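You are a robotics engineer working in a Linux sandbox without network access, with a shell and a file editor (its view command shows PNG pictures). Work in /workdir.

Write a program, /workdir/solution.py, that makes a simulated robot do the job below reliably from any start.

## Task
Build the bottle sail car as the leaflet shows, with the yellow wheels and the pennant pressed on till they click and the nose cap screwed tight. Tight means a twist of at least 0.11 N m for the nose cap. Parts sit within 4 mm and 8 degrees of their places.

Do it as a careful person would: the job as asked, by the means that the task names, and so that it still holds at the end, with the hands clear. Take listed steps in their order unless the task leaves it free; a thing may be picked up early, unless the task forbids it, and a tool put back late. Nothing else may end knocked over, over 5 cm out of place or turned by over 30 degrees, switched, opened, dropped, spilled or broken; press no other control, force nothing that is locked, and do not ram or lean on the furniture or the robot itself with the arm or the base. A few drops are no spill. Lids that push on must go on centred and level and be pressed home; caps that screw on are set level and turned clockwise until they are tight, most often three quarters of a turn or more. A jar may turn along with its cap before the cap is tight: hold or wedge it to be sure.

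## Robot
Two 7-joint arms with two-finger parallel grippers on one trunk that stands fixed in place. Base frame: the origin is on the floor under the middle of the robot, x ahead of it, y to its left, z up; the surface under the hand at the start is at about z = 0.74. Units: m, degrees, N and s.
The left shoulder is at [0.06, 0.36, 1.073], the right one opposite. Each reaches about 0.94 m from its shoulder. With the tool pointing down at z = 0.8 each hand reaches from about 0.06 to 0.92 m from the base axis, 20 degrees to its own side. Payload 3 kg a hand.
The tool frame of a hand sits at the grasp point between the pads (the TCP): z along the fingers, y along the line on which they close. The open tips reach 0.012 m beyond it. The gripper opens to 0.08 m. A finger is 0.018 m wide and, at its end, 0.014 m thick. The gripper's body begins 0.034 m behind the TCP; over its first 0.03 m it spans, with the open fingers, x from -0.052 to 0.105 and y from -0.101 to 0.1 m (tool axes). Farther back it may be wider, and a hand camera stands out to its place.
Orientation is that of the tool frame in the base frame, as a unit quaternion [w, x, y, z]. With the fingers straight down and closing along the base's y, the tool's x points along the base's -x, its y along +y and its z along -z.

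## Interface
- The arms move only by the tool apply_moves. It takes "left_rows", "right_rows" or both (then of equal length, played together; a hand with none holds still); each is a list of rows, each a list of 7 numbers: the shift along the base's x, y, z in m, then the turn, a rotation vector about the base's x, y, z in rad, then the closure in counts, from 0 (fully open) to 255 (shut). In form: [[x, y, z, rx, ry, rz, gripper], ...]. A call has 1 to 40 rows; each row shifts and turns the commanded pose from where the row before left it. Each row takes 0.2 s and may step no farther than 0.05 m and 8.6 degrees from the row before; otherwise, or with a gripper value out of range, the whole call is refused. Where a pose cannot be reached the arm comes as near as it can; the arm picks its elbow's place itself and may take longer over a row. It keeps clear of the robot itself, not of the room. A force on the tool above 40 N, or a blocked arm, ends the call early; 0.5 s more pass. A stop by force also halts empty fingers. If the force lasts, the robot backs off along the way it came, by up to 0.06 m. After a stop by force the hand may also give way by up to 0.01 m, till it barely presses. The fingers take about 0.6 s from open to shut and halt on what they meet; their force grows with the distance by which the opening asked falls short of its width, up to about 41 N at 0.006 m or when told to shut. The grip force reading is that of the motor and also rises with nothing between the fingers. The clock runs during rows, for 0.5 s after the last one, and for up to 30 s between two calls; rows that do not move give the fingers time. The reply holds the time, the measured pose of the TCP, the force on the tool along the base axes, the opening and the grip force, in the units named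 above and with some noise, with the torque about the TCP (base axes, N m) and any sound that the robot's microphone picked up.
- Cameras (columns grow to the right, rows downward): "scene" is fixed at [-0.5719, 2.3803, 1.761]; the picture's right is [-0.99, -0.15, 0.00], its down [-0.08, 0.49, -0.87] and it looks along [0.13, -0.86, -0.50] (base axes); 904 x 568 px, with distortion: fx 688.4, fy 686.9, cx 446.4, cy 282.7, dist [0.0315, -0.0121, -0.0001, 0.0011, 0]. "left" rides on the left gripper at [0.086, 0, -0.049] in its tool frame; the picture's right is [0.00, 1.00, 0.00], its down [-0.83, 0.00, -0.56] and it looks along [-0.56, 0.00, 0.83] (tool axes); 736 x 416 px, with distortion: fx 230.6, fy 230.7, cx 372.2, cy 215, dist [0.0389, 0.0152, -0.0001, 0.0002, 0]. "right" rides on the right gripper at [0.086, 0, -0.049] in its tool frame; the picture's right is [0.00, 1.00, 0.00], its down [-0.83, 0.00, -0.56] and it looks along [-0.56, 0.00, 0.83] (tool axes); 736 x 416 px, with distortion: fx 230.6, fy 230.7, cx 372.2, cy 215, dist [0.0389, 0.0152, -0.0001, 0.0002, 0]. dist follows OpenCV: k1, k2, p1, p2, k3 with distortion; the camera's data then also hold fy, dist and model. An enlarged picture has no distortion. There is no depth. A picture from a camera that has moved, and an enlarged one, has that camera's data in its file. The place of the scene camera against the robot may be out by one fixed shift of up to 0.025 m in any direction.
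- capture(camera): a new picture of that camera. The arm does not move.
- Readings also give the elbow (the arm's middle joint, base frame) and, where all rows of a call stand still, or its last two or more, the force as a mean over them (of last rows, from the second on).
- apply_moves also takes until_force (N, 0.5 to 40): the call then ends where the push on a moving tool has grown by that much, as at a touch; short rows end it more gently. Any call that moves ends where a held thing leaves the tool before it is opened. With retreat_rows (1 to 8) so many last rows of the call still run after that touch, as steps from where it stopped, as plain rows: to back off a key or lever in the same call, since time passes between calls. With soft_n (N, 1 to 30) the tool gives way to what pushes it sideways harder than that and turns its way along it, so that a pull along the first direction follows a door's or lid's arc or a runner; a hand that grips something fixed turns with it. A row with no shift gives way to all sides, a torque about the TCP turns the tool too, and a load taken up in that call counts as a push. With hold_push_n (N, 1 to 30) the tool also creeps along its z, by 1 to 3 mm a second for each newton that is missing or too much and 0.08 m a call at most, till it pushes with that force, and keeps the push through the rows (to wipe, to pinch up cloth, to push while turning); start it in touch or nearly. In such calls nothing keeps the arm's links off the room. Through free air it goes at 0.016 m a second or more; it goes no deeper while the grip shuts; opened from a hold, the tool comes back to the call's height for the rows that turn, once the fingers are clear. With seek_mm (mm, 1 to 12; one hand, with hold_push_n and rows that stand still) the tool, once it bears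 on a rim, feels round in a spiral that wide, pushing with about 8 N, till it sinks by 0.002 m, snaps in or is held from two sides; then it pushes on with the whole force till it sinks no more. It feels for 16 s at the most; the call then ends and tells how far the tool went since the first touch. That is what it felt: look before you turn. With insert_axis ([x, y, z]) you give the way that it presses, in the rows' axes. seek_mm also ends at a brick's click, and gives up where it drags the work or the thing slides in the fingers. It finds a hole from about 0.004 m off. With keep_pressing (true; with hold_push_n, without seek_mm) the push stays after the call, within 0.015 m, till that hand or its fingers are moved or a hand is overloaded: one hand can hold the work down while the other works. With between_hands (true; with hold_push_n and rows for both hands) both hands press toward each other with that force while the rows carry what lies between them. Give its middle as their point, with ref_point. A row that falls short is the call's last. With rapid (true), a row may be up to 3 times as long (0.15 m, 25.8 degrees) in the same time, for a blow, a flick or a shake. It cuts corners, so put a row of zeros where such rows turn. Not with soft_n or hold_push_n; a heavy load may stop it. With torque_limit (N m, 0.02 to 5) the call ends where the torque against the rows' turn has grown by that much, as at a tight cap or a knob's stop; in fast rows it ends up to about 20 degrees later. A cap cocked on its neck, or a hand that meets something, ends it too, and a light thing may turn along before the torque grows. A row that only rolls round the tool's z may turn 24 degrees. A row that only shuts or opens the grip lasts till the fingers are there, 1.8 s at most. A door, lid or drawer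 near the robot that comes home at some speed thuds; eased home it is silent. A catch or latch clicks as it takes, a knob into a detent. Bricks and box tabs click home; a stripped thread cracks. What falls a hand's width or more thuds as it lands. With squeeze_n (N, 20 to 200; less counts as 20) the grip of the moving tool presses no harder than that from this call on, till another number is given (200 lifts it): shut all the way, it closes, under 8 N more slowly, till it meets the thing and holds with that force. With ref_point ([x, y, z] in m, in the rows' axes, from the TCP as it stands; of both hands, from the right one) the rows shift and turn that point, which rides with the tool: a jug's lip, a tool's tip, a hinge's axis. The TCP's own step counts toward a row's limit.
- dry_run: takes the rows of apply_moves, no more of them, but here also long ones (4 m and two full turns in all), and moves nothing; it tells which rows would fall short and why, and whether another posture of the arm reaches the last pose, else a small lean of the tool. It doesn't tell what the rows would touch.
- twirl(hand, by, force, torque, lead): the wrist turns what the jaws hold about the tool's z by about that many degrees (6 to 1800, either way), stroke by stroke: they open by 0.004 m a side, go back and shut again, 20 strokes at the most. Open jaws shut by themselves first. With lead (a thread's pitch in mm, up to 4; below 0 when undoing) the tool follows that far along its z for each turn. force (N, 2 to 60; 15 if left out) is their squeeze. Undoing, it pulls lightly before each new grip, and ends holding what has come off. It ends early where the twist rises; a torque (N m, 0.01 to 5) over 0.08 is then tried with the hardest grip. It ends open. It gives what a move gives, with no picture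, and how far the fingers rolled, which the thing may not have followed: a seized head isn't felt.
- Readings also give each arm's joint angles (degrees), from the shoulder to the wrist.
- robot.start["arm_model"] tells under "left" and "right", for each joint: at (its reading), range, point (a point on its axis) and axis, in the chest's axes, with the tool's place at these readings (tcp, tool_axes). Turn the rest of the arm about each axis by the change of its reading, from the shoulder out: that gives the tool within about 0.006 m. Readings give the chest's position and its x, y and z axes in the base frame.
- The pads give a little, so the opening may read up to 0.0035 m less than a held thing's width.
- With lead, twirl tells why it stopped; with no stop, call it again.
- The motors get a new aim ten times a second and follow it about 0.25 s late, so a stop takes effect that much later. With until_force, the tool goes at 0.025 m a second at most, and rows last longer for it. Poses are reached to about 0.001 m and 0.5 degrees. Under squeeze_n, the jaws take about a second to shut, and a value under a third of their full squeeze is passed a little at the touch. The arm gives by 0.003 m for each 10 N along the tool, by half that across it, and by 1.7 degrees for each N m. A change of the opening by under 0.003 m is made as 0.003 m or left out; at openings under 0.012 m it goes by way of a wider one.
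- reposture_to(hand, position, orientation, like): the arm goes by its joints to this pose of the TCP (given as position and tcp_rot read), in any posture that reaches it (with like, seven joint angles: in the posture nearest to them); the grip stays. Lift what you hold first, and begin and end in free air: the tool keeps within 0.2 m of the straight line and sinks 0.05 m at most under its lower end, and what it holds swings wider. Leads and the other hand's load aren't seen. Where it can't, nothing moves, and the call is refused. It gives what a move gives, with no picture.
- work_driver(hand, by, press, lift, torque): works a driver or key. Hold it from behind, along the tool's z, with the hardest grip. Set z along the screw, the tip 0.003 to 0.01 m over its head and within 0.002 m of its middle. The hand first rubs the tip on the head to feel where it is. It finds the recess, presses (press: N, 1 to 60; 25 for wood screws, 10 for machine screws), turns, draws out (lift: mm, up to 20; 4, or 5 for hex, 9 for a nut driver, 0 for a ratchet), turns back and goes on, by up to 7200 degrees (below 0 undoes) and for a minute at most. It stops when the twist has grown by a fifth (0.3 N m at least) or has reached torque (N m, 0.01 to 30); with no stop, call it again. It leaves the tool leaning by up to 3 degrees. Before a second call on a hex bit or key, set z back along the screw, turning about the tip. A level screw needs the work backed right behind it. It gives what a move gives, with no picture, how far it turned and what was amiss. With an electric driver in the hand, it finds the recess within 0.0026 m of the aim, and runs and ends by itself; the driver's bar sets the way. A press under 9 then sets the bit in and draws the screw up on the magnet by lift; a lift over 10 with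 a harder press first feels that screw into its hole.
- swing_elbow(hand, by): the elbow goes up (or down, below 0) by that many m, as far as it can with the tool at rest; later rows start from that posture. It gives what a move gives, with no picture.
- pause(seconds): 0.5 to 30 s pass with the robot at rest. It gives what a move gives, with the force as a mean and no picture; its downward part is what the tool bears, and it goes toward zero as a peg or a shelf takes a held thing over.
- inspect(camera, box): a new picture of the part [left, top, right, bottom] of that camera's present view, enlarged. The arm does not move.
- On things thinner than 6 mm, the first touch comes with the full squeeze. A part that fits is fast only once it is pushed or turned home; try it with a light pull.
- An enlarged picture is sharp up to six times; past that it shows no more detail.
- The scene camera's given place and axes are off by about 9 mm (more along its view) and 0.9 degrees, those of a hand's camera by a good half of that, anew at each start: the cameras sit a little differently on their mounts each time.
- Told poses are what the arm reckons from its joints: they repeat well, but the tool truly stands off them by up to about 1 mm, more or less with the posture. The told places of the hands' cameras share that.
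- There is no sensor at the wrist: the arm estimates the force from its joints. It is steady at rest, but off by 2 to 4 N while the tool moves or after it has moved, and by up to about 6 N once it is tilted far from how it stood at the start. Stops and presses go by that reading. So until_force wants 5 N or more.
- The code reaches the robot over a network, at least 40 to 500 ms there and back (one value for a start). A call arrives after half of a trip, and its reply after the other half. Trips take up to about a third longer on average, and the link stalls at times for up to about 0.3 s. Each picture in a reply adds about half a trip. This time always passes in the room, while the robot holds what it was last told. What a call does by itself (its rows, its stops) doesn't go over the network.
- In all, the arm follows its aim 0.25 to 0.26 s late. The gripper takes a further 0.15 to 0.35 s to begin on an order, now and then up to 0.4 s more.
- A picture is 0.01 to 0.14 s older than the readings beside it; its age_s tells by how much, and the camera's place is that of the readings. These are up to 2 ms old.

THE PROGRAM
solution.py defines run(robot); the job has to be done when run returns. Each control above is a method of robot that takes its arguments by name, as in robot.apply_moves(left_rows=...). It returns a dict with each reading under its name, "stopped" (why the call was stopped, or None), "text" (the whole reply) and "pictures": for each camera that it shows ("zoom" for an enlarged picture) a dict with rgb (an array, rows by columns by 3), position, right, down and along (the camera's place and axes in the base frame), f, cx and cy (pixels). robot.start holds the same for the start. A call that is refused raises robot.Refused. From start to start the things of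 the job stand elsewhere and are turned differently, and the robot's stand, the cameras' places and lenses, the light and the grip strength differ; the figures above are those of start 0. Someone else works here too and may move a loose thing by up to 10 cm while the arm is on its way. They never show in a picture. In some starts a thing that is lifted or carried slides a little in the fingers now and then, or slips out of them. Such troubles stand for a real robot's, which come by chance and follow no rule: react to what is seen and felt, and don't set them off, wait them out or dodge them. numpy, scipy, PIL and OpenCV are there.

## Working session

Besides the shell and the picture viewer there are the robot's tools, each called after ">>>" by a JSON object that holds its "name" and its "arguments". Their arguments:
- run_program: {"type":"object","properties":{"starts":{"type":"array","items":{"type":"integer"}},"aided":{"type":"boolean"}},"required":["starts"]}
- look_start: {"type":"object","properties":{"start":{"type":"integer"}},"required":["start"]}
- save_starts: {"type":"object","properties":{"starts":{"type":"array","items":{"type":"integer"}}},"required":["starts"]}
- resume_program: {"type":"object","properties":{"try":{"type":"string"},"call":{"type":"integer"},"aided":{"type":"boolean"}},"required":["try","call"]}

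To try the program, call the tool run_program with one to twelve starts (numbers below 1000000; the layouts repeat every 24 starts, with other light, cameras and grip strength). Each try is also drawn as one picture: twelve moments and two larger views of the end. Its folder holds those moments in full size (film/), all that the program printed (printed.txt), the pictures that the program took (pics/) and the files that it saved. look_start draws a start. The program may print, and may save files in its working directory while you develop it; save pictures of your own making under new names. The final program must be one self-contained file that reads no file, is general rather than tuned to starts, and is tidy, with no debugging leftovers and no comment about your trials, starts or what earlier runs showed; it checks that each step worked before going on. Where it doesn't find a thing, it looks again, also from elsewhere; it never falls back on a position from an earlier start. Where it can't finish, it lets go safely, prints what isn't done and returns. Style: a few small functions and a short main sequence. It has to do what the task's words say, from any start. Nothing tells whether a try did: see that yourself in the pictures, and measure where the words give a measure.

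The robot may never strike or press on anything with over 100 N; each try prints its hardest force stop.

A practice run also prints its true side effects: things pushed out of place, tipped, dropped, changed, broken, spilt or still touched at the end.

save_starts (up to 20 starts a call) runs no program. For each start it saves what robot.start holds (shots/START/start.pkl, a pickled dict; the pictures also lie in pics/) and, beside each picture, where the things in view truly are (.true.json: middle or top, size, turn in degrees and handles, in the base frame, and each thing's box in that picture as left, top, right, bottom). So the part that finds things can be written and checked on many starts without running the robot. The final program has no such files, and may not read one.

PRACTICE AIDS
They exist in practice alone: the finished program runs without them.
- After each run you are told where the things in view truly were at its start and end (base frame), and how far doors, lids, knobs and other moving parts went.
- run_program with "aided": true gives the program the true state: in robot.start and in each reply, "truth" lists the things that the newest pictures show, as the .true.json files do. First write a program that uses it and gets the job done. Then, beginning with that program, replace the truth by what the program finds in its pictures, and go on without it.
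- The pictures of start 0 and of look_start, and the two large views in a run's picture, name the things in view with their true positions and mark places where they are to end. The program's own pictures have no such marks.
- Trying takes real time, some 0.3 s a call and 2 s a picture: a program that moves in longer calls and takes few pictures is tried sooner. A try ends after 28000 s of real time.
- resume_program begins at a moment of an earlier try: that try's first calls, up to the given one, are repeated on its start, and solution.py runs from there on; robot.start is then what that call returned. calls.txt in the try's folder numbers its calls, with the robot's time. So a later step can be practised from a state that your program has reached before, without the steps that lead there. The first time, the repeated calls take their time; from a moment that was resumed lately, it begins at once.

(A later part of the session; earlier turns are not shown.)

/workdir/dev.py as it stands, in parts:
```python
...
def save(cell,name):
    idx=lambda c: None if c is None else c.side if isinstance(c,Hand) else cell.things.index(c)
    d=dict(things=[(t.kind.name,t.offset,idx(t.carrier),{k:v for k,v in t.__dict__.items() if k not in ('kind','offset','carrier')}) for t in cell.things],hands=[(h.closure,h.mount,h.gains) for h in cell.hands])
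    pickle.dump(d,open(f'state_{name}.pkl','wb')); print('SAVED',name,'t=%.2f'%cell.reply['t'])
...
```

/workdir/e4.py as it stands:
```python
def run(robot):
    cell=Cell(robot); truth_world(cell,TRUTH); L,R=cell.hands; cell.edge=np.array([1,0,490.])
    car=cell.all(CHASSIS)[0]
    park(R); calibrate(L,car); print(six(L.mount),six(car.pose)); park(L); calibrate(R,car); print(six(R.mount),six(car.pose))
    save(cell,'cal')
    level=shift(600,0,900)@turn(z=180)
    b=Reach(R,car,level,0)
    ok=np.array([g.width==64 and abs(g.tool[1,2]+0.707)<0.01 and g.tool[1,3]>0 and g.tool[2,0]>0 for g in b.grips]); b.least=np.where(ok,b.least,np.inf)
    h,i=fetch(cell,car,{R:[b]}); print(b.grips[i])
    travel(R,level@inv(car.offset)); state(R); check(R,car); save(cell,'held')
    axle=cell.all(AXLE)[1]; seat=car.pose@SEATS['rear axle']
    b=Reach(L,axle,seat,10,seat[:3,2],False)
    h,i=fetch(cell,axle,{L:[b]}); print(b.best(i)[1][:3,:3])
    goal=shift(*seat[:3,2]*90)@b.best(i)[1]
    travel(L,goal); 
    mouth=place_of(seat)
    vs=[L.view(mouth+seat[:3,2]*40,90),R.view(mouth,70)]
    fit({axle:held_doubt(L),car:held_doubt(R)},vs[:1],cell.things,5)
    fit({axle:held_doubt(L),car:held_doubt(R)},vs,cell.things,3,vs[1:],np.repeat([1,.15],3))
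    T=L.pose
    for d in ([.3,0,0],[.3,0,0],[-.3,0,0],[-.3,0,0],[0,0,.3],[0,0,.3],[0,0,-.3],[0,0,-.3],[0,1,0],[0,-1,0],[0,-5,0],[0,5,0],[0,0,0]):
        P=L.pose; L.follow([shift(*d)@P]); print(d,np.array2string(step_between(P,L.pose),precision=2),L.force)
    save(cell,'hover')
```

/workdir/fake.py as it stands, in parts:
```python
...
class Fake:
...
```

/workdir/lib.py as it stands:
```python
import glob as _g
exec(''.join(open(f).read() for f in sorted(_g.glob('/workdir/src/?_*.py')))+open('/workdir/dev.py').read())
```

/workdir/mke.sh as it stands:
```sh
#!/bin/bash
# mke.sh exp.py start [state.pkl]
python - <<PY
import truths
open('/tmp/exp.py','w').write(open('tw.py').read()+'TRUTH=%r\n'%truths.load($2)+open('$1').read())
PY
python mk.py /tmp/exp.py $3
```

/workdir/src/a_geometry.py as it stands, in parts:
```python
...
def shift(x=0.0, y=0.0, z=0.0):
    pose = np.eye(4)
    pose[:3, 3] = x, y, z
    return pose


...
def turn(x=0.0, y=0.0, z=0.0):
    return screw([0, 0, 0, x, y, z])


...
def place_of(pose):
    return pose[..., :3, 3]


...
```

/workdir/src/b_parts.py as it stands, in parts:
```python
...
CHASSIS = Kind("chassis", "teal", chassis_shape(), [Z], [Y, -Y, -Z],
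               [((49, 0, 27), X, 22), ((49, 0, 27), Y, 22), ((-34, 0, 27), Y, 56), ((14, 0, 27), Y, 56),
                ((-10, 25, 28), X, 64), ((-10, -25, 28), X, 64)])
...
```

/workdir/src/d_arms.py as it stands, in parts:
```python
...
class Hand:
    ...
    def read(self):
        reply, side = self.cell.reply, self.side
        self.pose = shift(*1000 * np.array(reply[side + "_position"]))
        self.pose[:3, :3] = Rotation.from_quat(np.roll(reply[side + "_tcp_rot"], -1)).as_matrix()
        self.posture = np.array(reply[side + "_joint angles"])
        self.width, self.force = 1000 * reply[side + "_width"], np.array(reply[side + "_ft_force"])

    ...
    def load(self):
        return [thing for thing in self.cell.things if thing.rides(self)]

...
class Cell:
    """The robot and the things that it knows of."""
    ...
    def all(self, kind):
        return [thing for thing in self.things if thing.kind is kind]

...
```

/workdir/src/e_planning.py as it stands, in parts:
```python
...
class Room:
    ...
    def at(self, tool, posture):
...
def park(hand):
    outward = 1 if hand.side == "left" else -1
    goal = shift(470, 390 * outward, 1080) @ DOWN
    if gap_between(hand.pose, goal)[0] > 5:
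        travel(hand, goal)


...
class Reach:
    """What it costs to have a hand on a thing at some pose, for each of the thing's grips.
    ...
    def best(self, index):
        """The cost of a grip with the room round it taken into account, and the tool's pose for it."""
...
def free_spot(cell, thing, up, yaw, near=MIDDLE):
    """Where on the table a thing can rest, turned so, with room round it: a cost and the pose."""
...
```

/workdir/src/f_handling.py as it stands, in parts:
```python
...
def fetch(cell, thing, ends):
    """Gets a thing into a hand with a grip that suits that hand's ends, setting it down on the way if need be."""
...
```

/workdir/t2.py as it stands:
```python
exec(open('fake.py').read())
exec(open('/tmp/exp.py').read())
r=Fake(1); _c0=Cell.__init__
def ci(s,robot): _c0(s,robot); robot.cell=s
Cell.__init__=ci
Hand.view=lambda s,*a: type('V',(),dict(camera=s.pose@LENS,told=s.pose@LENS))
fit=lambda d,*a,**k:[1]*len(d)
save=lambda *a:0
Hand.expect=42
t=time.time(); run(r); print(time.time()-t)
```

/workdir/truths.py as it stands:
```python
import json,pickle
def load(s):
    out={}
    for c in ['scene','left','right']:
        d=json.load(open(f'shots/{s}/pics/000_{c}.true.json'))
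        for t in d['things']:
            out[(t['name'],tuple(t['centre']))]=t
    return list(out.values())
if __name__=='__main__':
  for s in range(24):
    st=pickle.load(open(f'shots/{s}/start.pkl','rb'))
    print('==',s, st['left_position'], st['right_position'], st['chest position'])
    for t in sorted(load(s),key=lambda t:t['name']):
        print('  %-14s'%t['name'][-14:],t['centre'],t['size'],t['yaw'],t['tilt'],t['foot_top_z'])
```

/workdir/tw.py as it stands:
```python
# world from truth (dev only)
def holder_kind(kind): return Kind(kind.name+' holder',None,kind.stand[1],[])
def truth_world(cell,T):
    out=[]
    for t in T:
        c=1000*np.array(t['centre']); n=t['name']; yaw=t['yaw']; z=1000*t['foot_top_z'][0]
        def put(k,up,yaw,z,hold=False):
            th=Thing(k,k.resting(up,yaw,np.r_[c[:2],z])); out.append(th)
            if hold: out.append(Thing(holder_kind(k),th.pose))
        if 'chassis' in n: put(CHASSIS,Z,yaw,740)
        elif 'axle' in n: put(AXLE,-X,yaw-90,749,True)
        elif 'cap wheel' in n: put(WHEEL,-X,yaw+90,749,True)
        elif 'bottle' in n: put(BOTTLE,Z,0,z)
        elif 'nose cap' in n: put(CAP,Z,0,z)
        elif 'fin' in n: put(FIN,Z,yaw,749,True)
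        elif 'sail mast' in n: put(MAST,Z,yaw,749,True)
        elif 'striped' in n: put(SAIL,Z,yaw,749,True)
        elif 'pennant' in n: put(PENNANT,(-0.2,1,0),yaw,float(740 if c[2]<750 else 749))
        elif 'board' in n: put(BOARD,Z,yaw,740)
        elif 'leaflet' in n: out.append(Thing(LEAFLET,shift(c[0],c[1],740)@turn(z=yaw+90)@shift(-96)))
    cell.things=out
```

```bash
cd /workdir && cat > t3.py <<'EOF'
exec(open('fake.py').read()); exec(open('tw.py').read())
r=Fake(1); cell=Cell(r); r.cell=cell; truth_world(cell,truths.load(1)); L,R=cell.hands; cell.edge=np.array([1,0,490.])
car=cell.all(CHASSIS)[0]; park(L)
level=shift(600,0,900)@turn(z=180)
b=Reach(R,car,level,0)
ok=np.array([g.width==64 and abs(g.tool[1,2]+0.707)<0.01 and g.tool[1,3]>0 and g.tool[2,0]>0 and g.tool[2,2]<0 for g in b.grips])
for i in np.where(ok)[0]: print(i,b.least[i],b.postures[i,0],b.best(i)[0],b.rooms[64].at(b.tools[i,0],b.postures[i,0]))
for yaw in range(0,360,30):
    c,p=free_spot(cell,car,Z,yaw); a=Reach(R,car,p,18); print(yaw,round(c,2),place_of(p),[ (round(a.least[i],1),round(a.rooms[64].at(a.tools[i,0],a.postures[i,0]),1)) for i in np.where(ok)[0]])
EOF
python t3.py | sed 's/np.float64//g'
```

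```text
1055 0.43597461773529345 [  6.9  24.2  19.7 115.3  60.6  38.1  65.3] inf 0.20000000000004547
1056 0.4359381475962448 [  7.   23.7  19.3 115.5  60.6  38.6  65.4] inf 0.20000000000004547
1057 0.43584132484710747 [  7.   23.2  18.9 115.7  60.6  39.   65.4] inf 0.20000000000004547
1058 0.4350867037052819 [  7.4  23.   18.8 115.5  60.4  39.1  66. ] inf 0.20000000000004547
1059 0.4365539191180845 [  6.6  23.4  19.  116.   60.7  39.   64.8] inf 0.20000000000004547
0 0.45 [695.1 -60.  746.2] [((1.1), (1.4)), ((1.2), (2.0)), ((inf), (4.3)), ((1.1), (1.6)), ((inf), (6.7))]
30 0.38 [695.1 -14.9 746.2] [((0.4), (1.4)), ((0.4), (2.0)), ((0.4), (4.3)), ((0.4), (1.6)), ((0.4), (6.1))]
60 0.26 [665.    0.1 746.2] [((0.4), (-15.7)), ((0.4), (-15.7)), ((0.4), (-15.7)), ((0.4), (-13.5)), ((0.4), (-17.6))]
90 0.2 [650.    0.1 746.2] [((0.6), (-12.4)), ((0.6), (-12.4)), ((0.6), (-12.4)), ((0.6), (-10.3)), ((0.6), (-14.2))]
120 0.38 [695.    0.1 746.2] [((inf), (1.4)), ((inf), (2.0)), ((inf), (4.3)), ((inf), (1.6)), ((inf), (6.7))]
150 0.46 [709.9  30.1 746.2] [((inf), (1.4)), ((inf), (2.0)), ((inf), (4.3)), ((inf), (1.6)), ((inf), (6.7))]
180 0.45 [694.9 -60.  746.2] [((0.4), (1.4)), ((0.4), (2.0)), ((0.4), (3.8)), ((0.4), (1.6)), ((0.4), (-0.8))]
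210 0.38 [694.9 -15.1 746.2] [((0.4), (1.4)), ((0.4), (2.0)), ((0.4), (4.3)), ((0.4), (1.6)), ((0.4), (6.7))]
240 0.26 [665.   -0.1 746.2] [((inf), (1.4)), ((inf), (2.0)), ((inf), (4.3)), ((inf), (1.6)), ((inf), (6.7))]
270 0.2 [650.   -0.1 746.2] [((inf), (-59.8)), ((inf), (-59.6)), ((inf), (-59.1)), ((inf), (-59.2)), ((inf), (-59.2))]
300 0.33 [680.   -0.1 746.2] [((inf), (-74.1)), ((inf), (-74.0)), ((inf), (-73.2)), ((inf), (-74.0)), ((inf), (-71.5))]
330 0.46 [710.1  29.9 746.2] [((inf), (-78.2)), ((inf), (-78.5)), ((inf), (-77.9)), ((inf), (-78.4)), ((inf), (-77.3))]
```

```bash
cd /workdir && sed -i 's/Reach(R,car,level,0)/Reach(R,car,level,10)/; s/and g.tool\[2,0\]>0 for/and g.tool[2,0]>0 and g.tool[2,2]<0 for/' e4.py && ./mke.sh e4.py 1; python t2.py 2>&1 | head -30
```

```text
[ 0. -0.  0. -0.  0.  0.] [ 685.     1.9  746.2   -0.    -0.  -112. ]
[-0.  0.  0.  0. -0. -0.] [ 685.     1.9  746.2   -0.    -0.  -112. ]
direct inf right
regrip 2.023119981264048 left [695.1 -14.9 746.2   0.    0.   30. ]
shut left t=55.0 [666.6 -43.5 773.2] w42.0 F [0. 0. 0.] M [0.0, 0.0, 0.0]
put left t=65.0 [737.5   9.5 771.7] w42.0 F [0. 0. 0.] M [0.0, 0.0, 0.0]
direct 1.510780618033187 right
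shut right t=81.8 [671.1   6.6 778.4] w42.0 F [0. 0. 0.] M [0.0, 0.0, 0.0]
Grip(tool=array([[  0. ,  -1. ,   0. , -10. ],
       [ -0.7,  -0. ,  -0.7,  30.7],
       [  0.7,   0. ,  -0.7,  33.7],
       [  0. ,   0. ,   0. ,   1. ]]), width=64, cost=0.72)
 right t=96.0 [610.  -30.7 933.7] w42.0 F [0. 0. 0.] M [0.0, 0.0, 0.0]
direct 0.47600928928139974 left
shut left t=104.0 [640.3 287.2 773.9] w42.0 F [0. 0. 0.] M [0.0, 0.0, 0.0]
[[-0.   1.   0. ]
 [ 1.   0.  -0.3]
 [-0.3  0.  -1. ]]
[0.3, 0, 0] [ 0.3  0.   0.   0.   0.  -0. ] [0. 0. 0.]
[0.3, 0, 0] [0.3 0.  0.  0.  0.  0. ] [0. 0. 0.]
[-0.3, 0, 0] [-0.3  0.   0.   0.   0.   0. ] [0. 0. 0.]
[-0.3, 0, 0] [-0.3  0.   0.   0.   0.   0. ] [0. 0. 0.]
[0, 0, 0.3] [0.  0.  0.3 0.  0.  0. ] [0. 0. 0.]
[0, 0, 0.3] [0.  0.  0.3 0.  0.  0. ] [0. 0. 0.]
[0, 0, -0.3] [ 0.   0.  -0.3  0.   0.   0. ] [0. 0. 0.]
[0, 0, -0.3] [ 0.   0.  -0.3  0.   0.   0. ] [0. 0. 0.]
[0, 1, 0] [0. 1. 0. 0. 0. 0.] [0. 0. 0.]
[0, -1, 0] [ 0. -1.  0.  0.  0.  0.] [0. 0. 0.]
[0, -5, 0] [ 0. -5.  0.  0.  0.  0.] [0. 0. 0.]
[0, 5, 0] [0. 5. 0. 0. 0. 0.] [0. 0. 0.]
```

```bash
cd /workdir && python - <<'EOF'
s=open('e4.py').read()
s=s.replace("    h,i=fetch(cell,axle,","    b.least[[g.tool[2,0]>0 for g in b.grips]]=np.inf\n    h,i=fetch(cell,axle,")
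open('e4.py','w').write(s)
EOF
./mke.sh e4.py 1; python t2.py 2>&1 | sed -n 12,19p
```

```text
       [  0. ,   0. ,   0. ,   1. ]]), width=64, cost=0.72)
 right t=96.0 [610.  -30.7 933.7] w42.0 F [0. 0. 0.] M [0.0, 0.0, 0.0]
direct 1.012368843109611 left
shut left t=107.4 [641.4 287.  770. ] w42.0 F [0. 0. 0.] M [0.0, 0.0, 0.0]
[[-0.  -1.   0. ]
 [-0.9 -0.  -0.5]
 [ 0.5 -0.  -0.9]]
[0.3, 0, 0] [ 0.3  0.   0.  -0.   0.   0. ] [0. 0. 0.]
```

>>> {"name": "run_program", "arguments": {"starts": [1]}}

```text
start 1: the program ran to its end; ended at 185 s after 71 calls; force stops 0; side effects: car chassis is still touched; car axle1 is still touched; picture: runs/008_start1/film.png
truly, at the start (base frame, m): car chassis middle [0.685, 0.002, 0.762], turned -112.0 degrees; wheel axle middle [0.688, 0.356, 0.77], turned -98.0 degrees; wheel axle middle [0.677, 0.282, 0.77], turned -98.0 degrees; body bottle middle [0.547, 0.1, 0.802], turned -83.0 degrees; sail mast middle [0.752, -0.371, 0.837], turned -87.0 degrees; striped sail middle [0.733, -0.253, 0.794], turned -87.0 degrees; tail fin middle [0.623, -0.356, 0.774], turned -87.0 degrees; cap wheel middle [0.81, 0.34, 0.77], turned -98.0 degrees; cap wheel middle [0.799, 0.266, 0.77], turned -98.0 degrees; nose cap middle [0.555, 0.021, 0.746], turned 124.0 degrees; mast pennant middle [0.543, -0.118, 0.745], turned 3.0 degrees; sail car first parts board middle [0.73, 0.274, 0.756], turned -98.0 degrees; sail car second parts board middle [0.675, -0.295, 0.757], turned -87.0 degrees; leaflet middle [1.009, 0.022, 0.873], turned -84.0 degrees
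truly, at the end (base frame, m): car chassis middle [0.601, 0.0, 0.914], turned 180.0 degrees; wheel axle middle [0.688, 0.356, 0.77], turned -98.0 degrees; wheel axle middle [0.535, 0.09, 0.9], turned 180.0 degrees; body bottle middle [0.547, 0.1, 0.802], turned -83.0 degrees; sail mast middle [0.752, -0.371, 0.837], turned -87.0 degrees; striped sail middle [0.733, -0.253, 0.794], turned -87.0 degrees; tail fin middle [0.623, -0.356, 0.774], turned -87.0 degrees; cap wheel middle [0.81, 0.34, 0.77], turned -98.0 degrees; cap wheel middle [0.799, 0.266, 0.77], turned -98.0 degrees; nose cap middle [0.555, 0.021, 0.746], turned 124.0 degrees; mast pennant middle [0.543, -0.118, 0.745], turned 3.0 degrees; sail car first parts board middle [0.73, 0.274, 0.756], turned -98.0 degrees; sail car second parts board middle [0.675, -0.295, 0.757], turned -87.0 degrees; leaflet middle [1.009, 0.022, 0.873], turned -84.0 degrees
642.3 287.  770.1] w41.0 F [ 0.7 -2.4  2.8] M [0.4, 0.15, 0.27]
  ! t=155.1 None {"left joints allow a turn about the tool's z of": [120.0, -360.0]}
  fit#13 t=155 (0.2s) axle 0.98 d=[ 0.5  0.4  0.9 -0.2 -0.8  0.1]
[[ 0.  -1.   0. ]
 [-0.9 -0.  -0.5]
 [ 0.5 -0.  -0.9]]
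  ! t=166.1 None {"left joints allow a turn about the tool's z of": [250.0, -70.0]}
  ! t=168.7 None {"left joints allow a turn about the tool's z of": [270.0, -50.0]}
  fit#14 t=169 (0.4s) axle 0.95 d=[ 1.1  0.4 -0.6 -0.2  0.9  0.4] chassis 0.89 d=[-0.4  2.3  4.7 -0.4  1.5  0.2]
  fit#15 t=169 (0.8s) axle 0.96 d=[ 0.   0.2 -0.3 -0.4 -0.1 -0. ] chassis 0.84 d=[ 3.1 -2.1 -3.7  0.4 -0.7  0.4]
  ! t=172.0 None {"left joints allow a turn about the tool's z of": [270.0, -50.0]}
[0.3, 0, 0] [ 0.    0.1  -0.1   0.02 -0.01  0.59] [-0.4 -2.5 -0.3]
  ! t=173.1 None {"left joints allow a turn about the tool's z of": [270.0, -50.0]}
[0.3, 0, 0] [0. 0. 0. 0. 0. 0.] [-0.4 -2.4 -0.3]
  ! t=174.1 None {"left joints allow a turn about the tool's z of": [270.0, -50.0]}
[-0.3, 0, 0] [0. 0. 0. 0. 0. 0.] [-0.4 -2.6 -0.3]
  ! t=175.2 None {"left joints allow a turn about the tool's z of": [270.0, -50.0]}
[-0.3, 0, 0] [0. 0. 0. 0. 0. 0.] [-0.4 -2.5 -0.2]
  ! t=176.3 None {"left joints allow a turn about the tool's z of": [270.0, -50.0]}
[0, 0, 0.3] [0. 0. 0. 0. 0. 0.] [-0.4 -2.5 -0.2]
  ! t=177.3 None {"left joints allow a turn about the tool's z of": [270.0, -50.0]}
[0, 0, 0.3] [0. 0. 0. 0. 0. 0.] [-0.3 -2.5 -0.3]
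  ! t=178.4 None {"left joints allow a turn about the tool's z of": [270.0, -50.0]}
[0, 0, -0.3] [0. 0. 0. 0. 0. 0.] [-0.4 -2.5 -0.2]
  ! t=179.5 None {"left joints allow a turn about the tool's z of": [270.0, -50.0]}
[0, 0, -0.3] [0. 0. 0. 0. 0. 0.] [-0.3 -2.6 -0.3]
  ! t=180.6 None {"left joints allow a turn about the tool's z of": [270.0, -50.0]}
[0, 1, 0] [-0.2  1.2 -0.2  0.   0.   0. ] [-0.1 -2.7 -0.7]
  ! t=181.7 None {"left joints allow a turn about the tool's z of": [270.0, -50.0]}
[0, -1, 0] [ 0.1 -1.1  0.3  0.   0.   0. ] [ 0.6 -2.3 -0.9]
  ! t=182.8 None {"left joints allow a turn about the tool's z of": [270.0, -50.0]}
[0, -5, 0] [ 0.  -5.2 -0.1  0.   0.   0. ] [-0.7 -0.5 -0.3]
  ! t=183.9 None {"left joints allow a turn about the tool's z of": [270.0, -50.0]}
[0, 5, 0] [ 0.2   4.8  -0.3   0.08  0.08 -0.02] [ 0.4 -0.7  0.8]
  ! t=184.9 None {"left joints allow a turn about the tool's z of": [270.0, -50.0]}
[0, 0, 0] [ 0.1   0.    0.2  -0.08 -0.08  0.02] [ 0.5 -0.9  0.8]
SAVED hover t=184.90
```

```bash
cd /workdir; grep -v "joints allow" runs/008_start1/printed.txt | head -50; ls runs/008_start1; cd runs/008_start1; python - <<'EOF'
from PIL import Image
import glob
L=[Image.open(f'fit{n:03d}.jpg') for n in (5,6,9,10,12,13,14,11)]
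W=Image.new('RGB',(1472,416*5))
for i,m in enumerate(L): W.paste(m,(736*(i%2),416*(i//2)))
W.paste(Image.open('fit015.jpg'),(0,416*4))
W.save('/tmp/m.png')
EOF
```

```text
  fit#1 t=26 (1.2s) chassis 0.92 d=[-0.1 -1.1  2.1 -0.2 -0.1  0.6]
  fit#2 t=26 (1.1s) chassis 0.92 d=[-0.  -0.   0.1 -0.1  0.   0.4]
[ 0.1  1.3 -3.2 -0.3  0.2 -1.2] [ 684.8    0.7  748.4   -0.    -0.3 -111.1]
  fit#3 t=59 (1.2s) chassis 0.94 d=[ 1.3  0.4 -0.8  0.1 -0.  -0.5]
  fit#4 t=59 (1.0s) chassis 0.93 d=[ 0. -0. -0.  0.  0.  0.]
[ 2.5 -1.4 -4.5 -0.   0.  -0.5] [ 686.1    1.1  747.6    0.1   -0.2 -111.5]
SAVED cal t=59.00
direct inf right
regrip 2.023148926571075 left [695.1 -14.9 746.2   0.    0.   30. ]
  fit#5 t=81 (0.1s) chassis 1.00 d=[-3.7  1.2 -0.3 -0.1  0.2  0.5]
shut left t=86.3 [664.8 -43.8 774.1] w21.8 F [-0.1 -0.7  0.2] M [0.17, 0.01, 0.3]
  fit#6 t=88 (0.3s) chassis 0.97 d=[-1.3  0.3 -0.2 -0.1  0.2  0.2]
  fit#7 t=95 (0.2s) chassis 0.88 d=[-0.4 -2.1  0.2 -0.3 -0.2  0. ]
put left t=99.1 [737.8  12.  774. ] w21.8 F [-0.2 -1.3  1.4] M [0.26, 0.06, 0.17]
  fit#8 t=102 (0.2s) chassis 0.99 d=[-0.4  0.9 -0.  -0.1 -0.2  0.1]
direct 1.5147194498222096 right
  fit#9 t=115 (0.2s) chassis 0.96 d=[ 0.8  3.6  0.3  0.1  0.3 -0.6]
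shut right t=120.7 [672.   10.4 780.5] w63.2 F [1.7 0.5 0.9] M [0.02, 0.02, -0.07]
  fit#10 t=122 (0.2s) chassis 0.98 d=[ 1.3  0.7 -0.1  0.   0.   0. ]
Grip(tool=array([[  0. ,  -1. ,   0. , -10. ],
       [ -0.7,  -0. ,  -0.7,  30.7],
       [  0.7,   0. ,  -0.7,  33.7],
       [  0. ,   0. ,   0. ,   1. ]]), width=64, cost=0.72)
 right t=137.5 [611.6 -30.8 933.4] w63.2 F [-3.9 -0.5 -2.4] M [0.1, -0.38, -0.45]
  fit#11 t=138 (0.2s) chassis 0.99 d=[ 1.  -0.  -0.5 -0.2 -0.2 -0. ]
SAVED held t=137.50
direct 1.0370809787454096 left
  fit#12 t=147 (0.2s) axle 0.90 d=[1.2 0.2 0.7 0.5 1.2 0.4]
shut left t=153.2 [642.3 287.  770.1] w41.0 F [ 0.7 -2.4  2.8] M [0.4, 0.15, 0.27]
  fit#13 t=155 (0.2s) axle 0.98 d=[ 0.5  0.4  0.9 -0.2 -0.8  0.1]
[[ 0.  -1.   0. ]
 [-0.9 -0.  -0.5]
 [ 0.5 -0.  -0.9]]
  fit#14 t=169 (0.4s) axle 0.95 d=[ 1.1  0.4 -0.6 -0.2  0.9  0.4] chassis 0.89 d=[-0.4  2.3  4.7 -0.4  1.5  0.2]
  fit#15 t=169 (0.8s) axle 0.96 d=[ 0.   0.2 -0.3 -0.4 -0.1 -0. ] chassis 0.84 d=[ 3.1 -2.1 -3.7  0.4 -0.7  0.4]
[0.3, 0, 0] [ 0.    0.1  -0.1   0.02 -0.01  0.59] [-0.4 -2.5 -0.3]
[0.3, 0, 0] [0. 0. 0. 0. 0. 0.] [-0.4 -2.4 -0.3]
[-0.3, 0, 0] [0. 0. 0. 0. 0. 0.] [-0.4 -2.6 -0.3]
[-0.3, 0, 0] [0. 0. 0. 0. 0. 0.] [-0.4 -2.5 -0.2]
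[0, 0, 0.3] [0. 0. 0. 0. 0. 0.] [-0.4 -2.5 -0.2]
[0, 0, 0.3] [0. 0. 0. 0. 0. 0.] [-0.3 -2.5 -0.3]
[0, 0, -0.3] [0. 0. 0. 0. 0. 0.] [-0.4 -2.5 -0.2]
[0, 0, -0.3] [0. 0. 0. 0. 0. 0.] [-0.3 -2.6 -0.3]
[0, 1, 0] [-0.2  1.2 -0.2  0.   0.   0. ] [-0.1 -2.7 -0.7]
[0, -1, 0] [ 0.1 -1.1  0.3  0.   0.   0. ] [ 0.6 -2.3 -0.9]
[0, -5, 0] [ 0.  -5.2 -0.1  0.   0.   0. ] [-0.7 -0.5 -0.3]
[0, 5, 0] [ 0.2   4.8  -0.3   0.08  0.08 -0.02] [ 0.4 -0.7  0.8]
[0, 0, 0] [ 0.1   0.    0.2  -0.08 -0.08  0.02] [ 0.5 -0.9  0.8]
SAVED hover t=184.90
calls.txt
film
film.png
fit001.jpg
fit002.jpg
fit003.jpg
fit004.jpg
fit005.jpg
fit006.jpg
fit007.jpg
fit008.jpg
fit009.jpg
fit010.jpg
fit011.jpg
fit012.jpg
fit013.jpg
fit014.jpg
fit015.jpg
pics
printed.txt
solution.py
state_cal.pkl
state_held.pkl
state_hover.pkl
```

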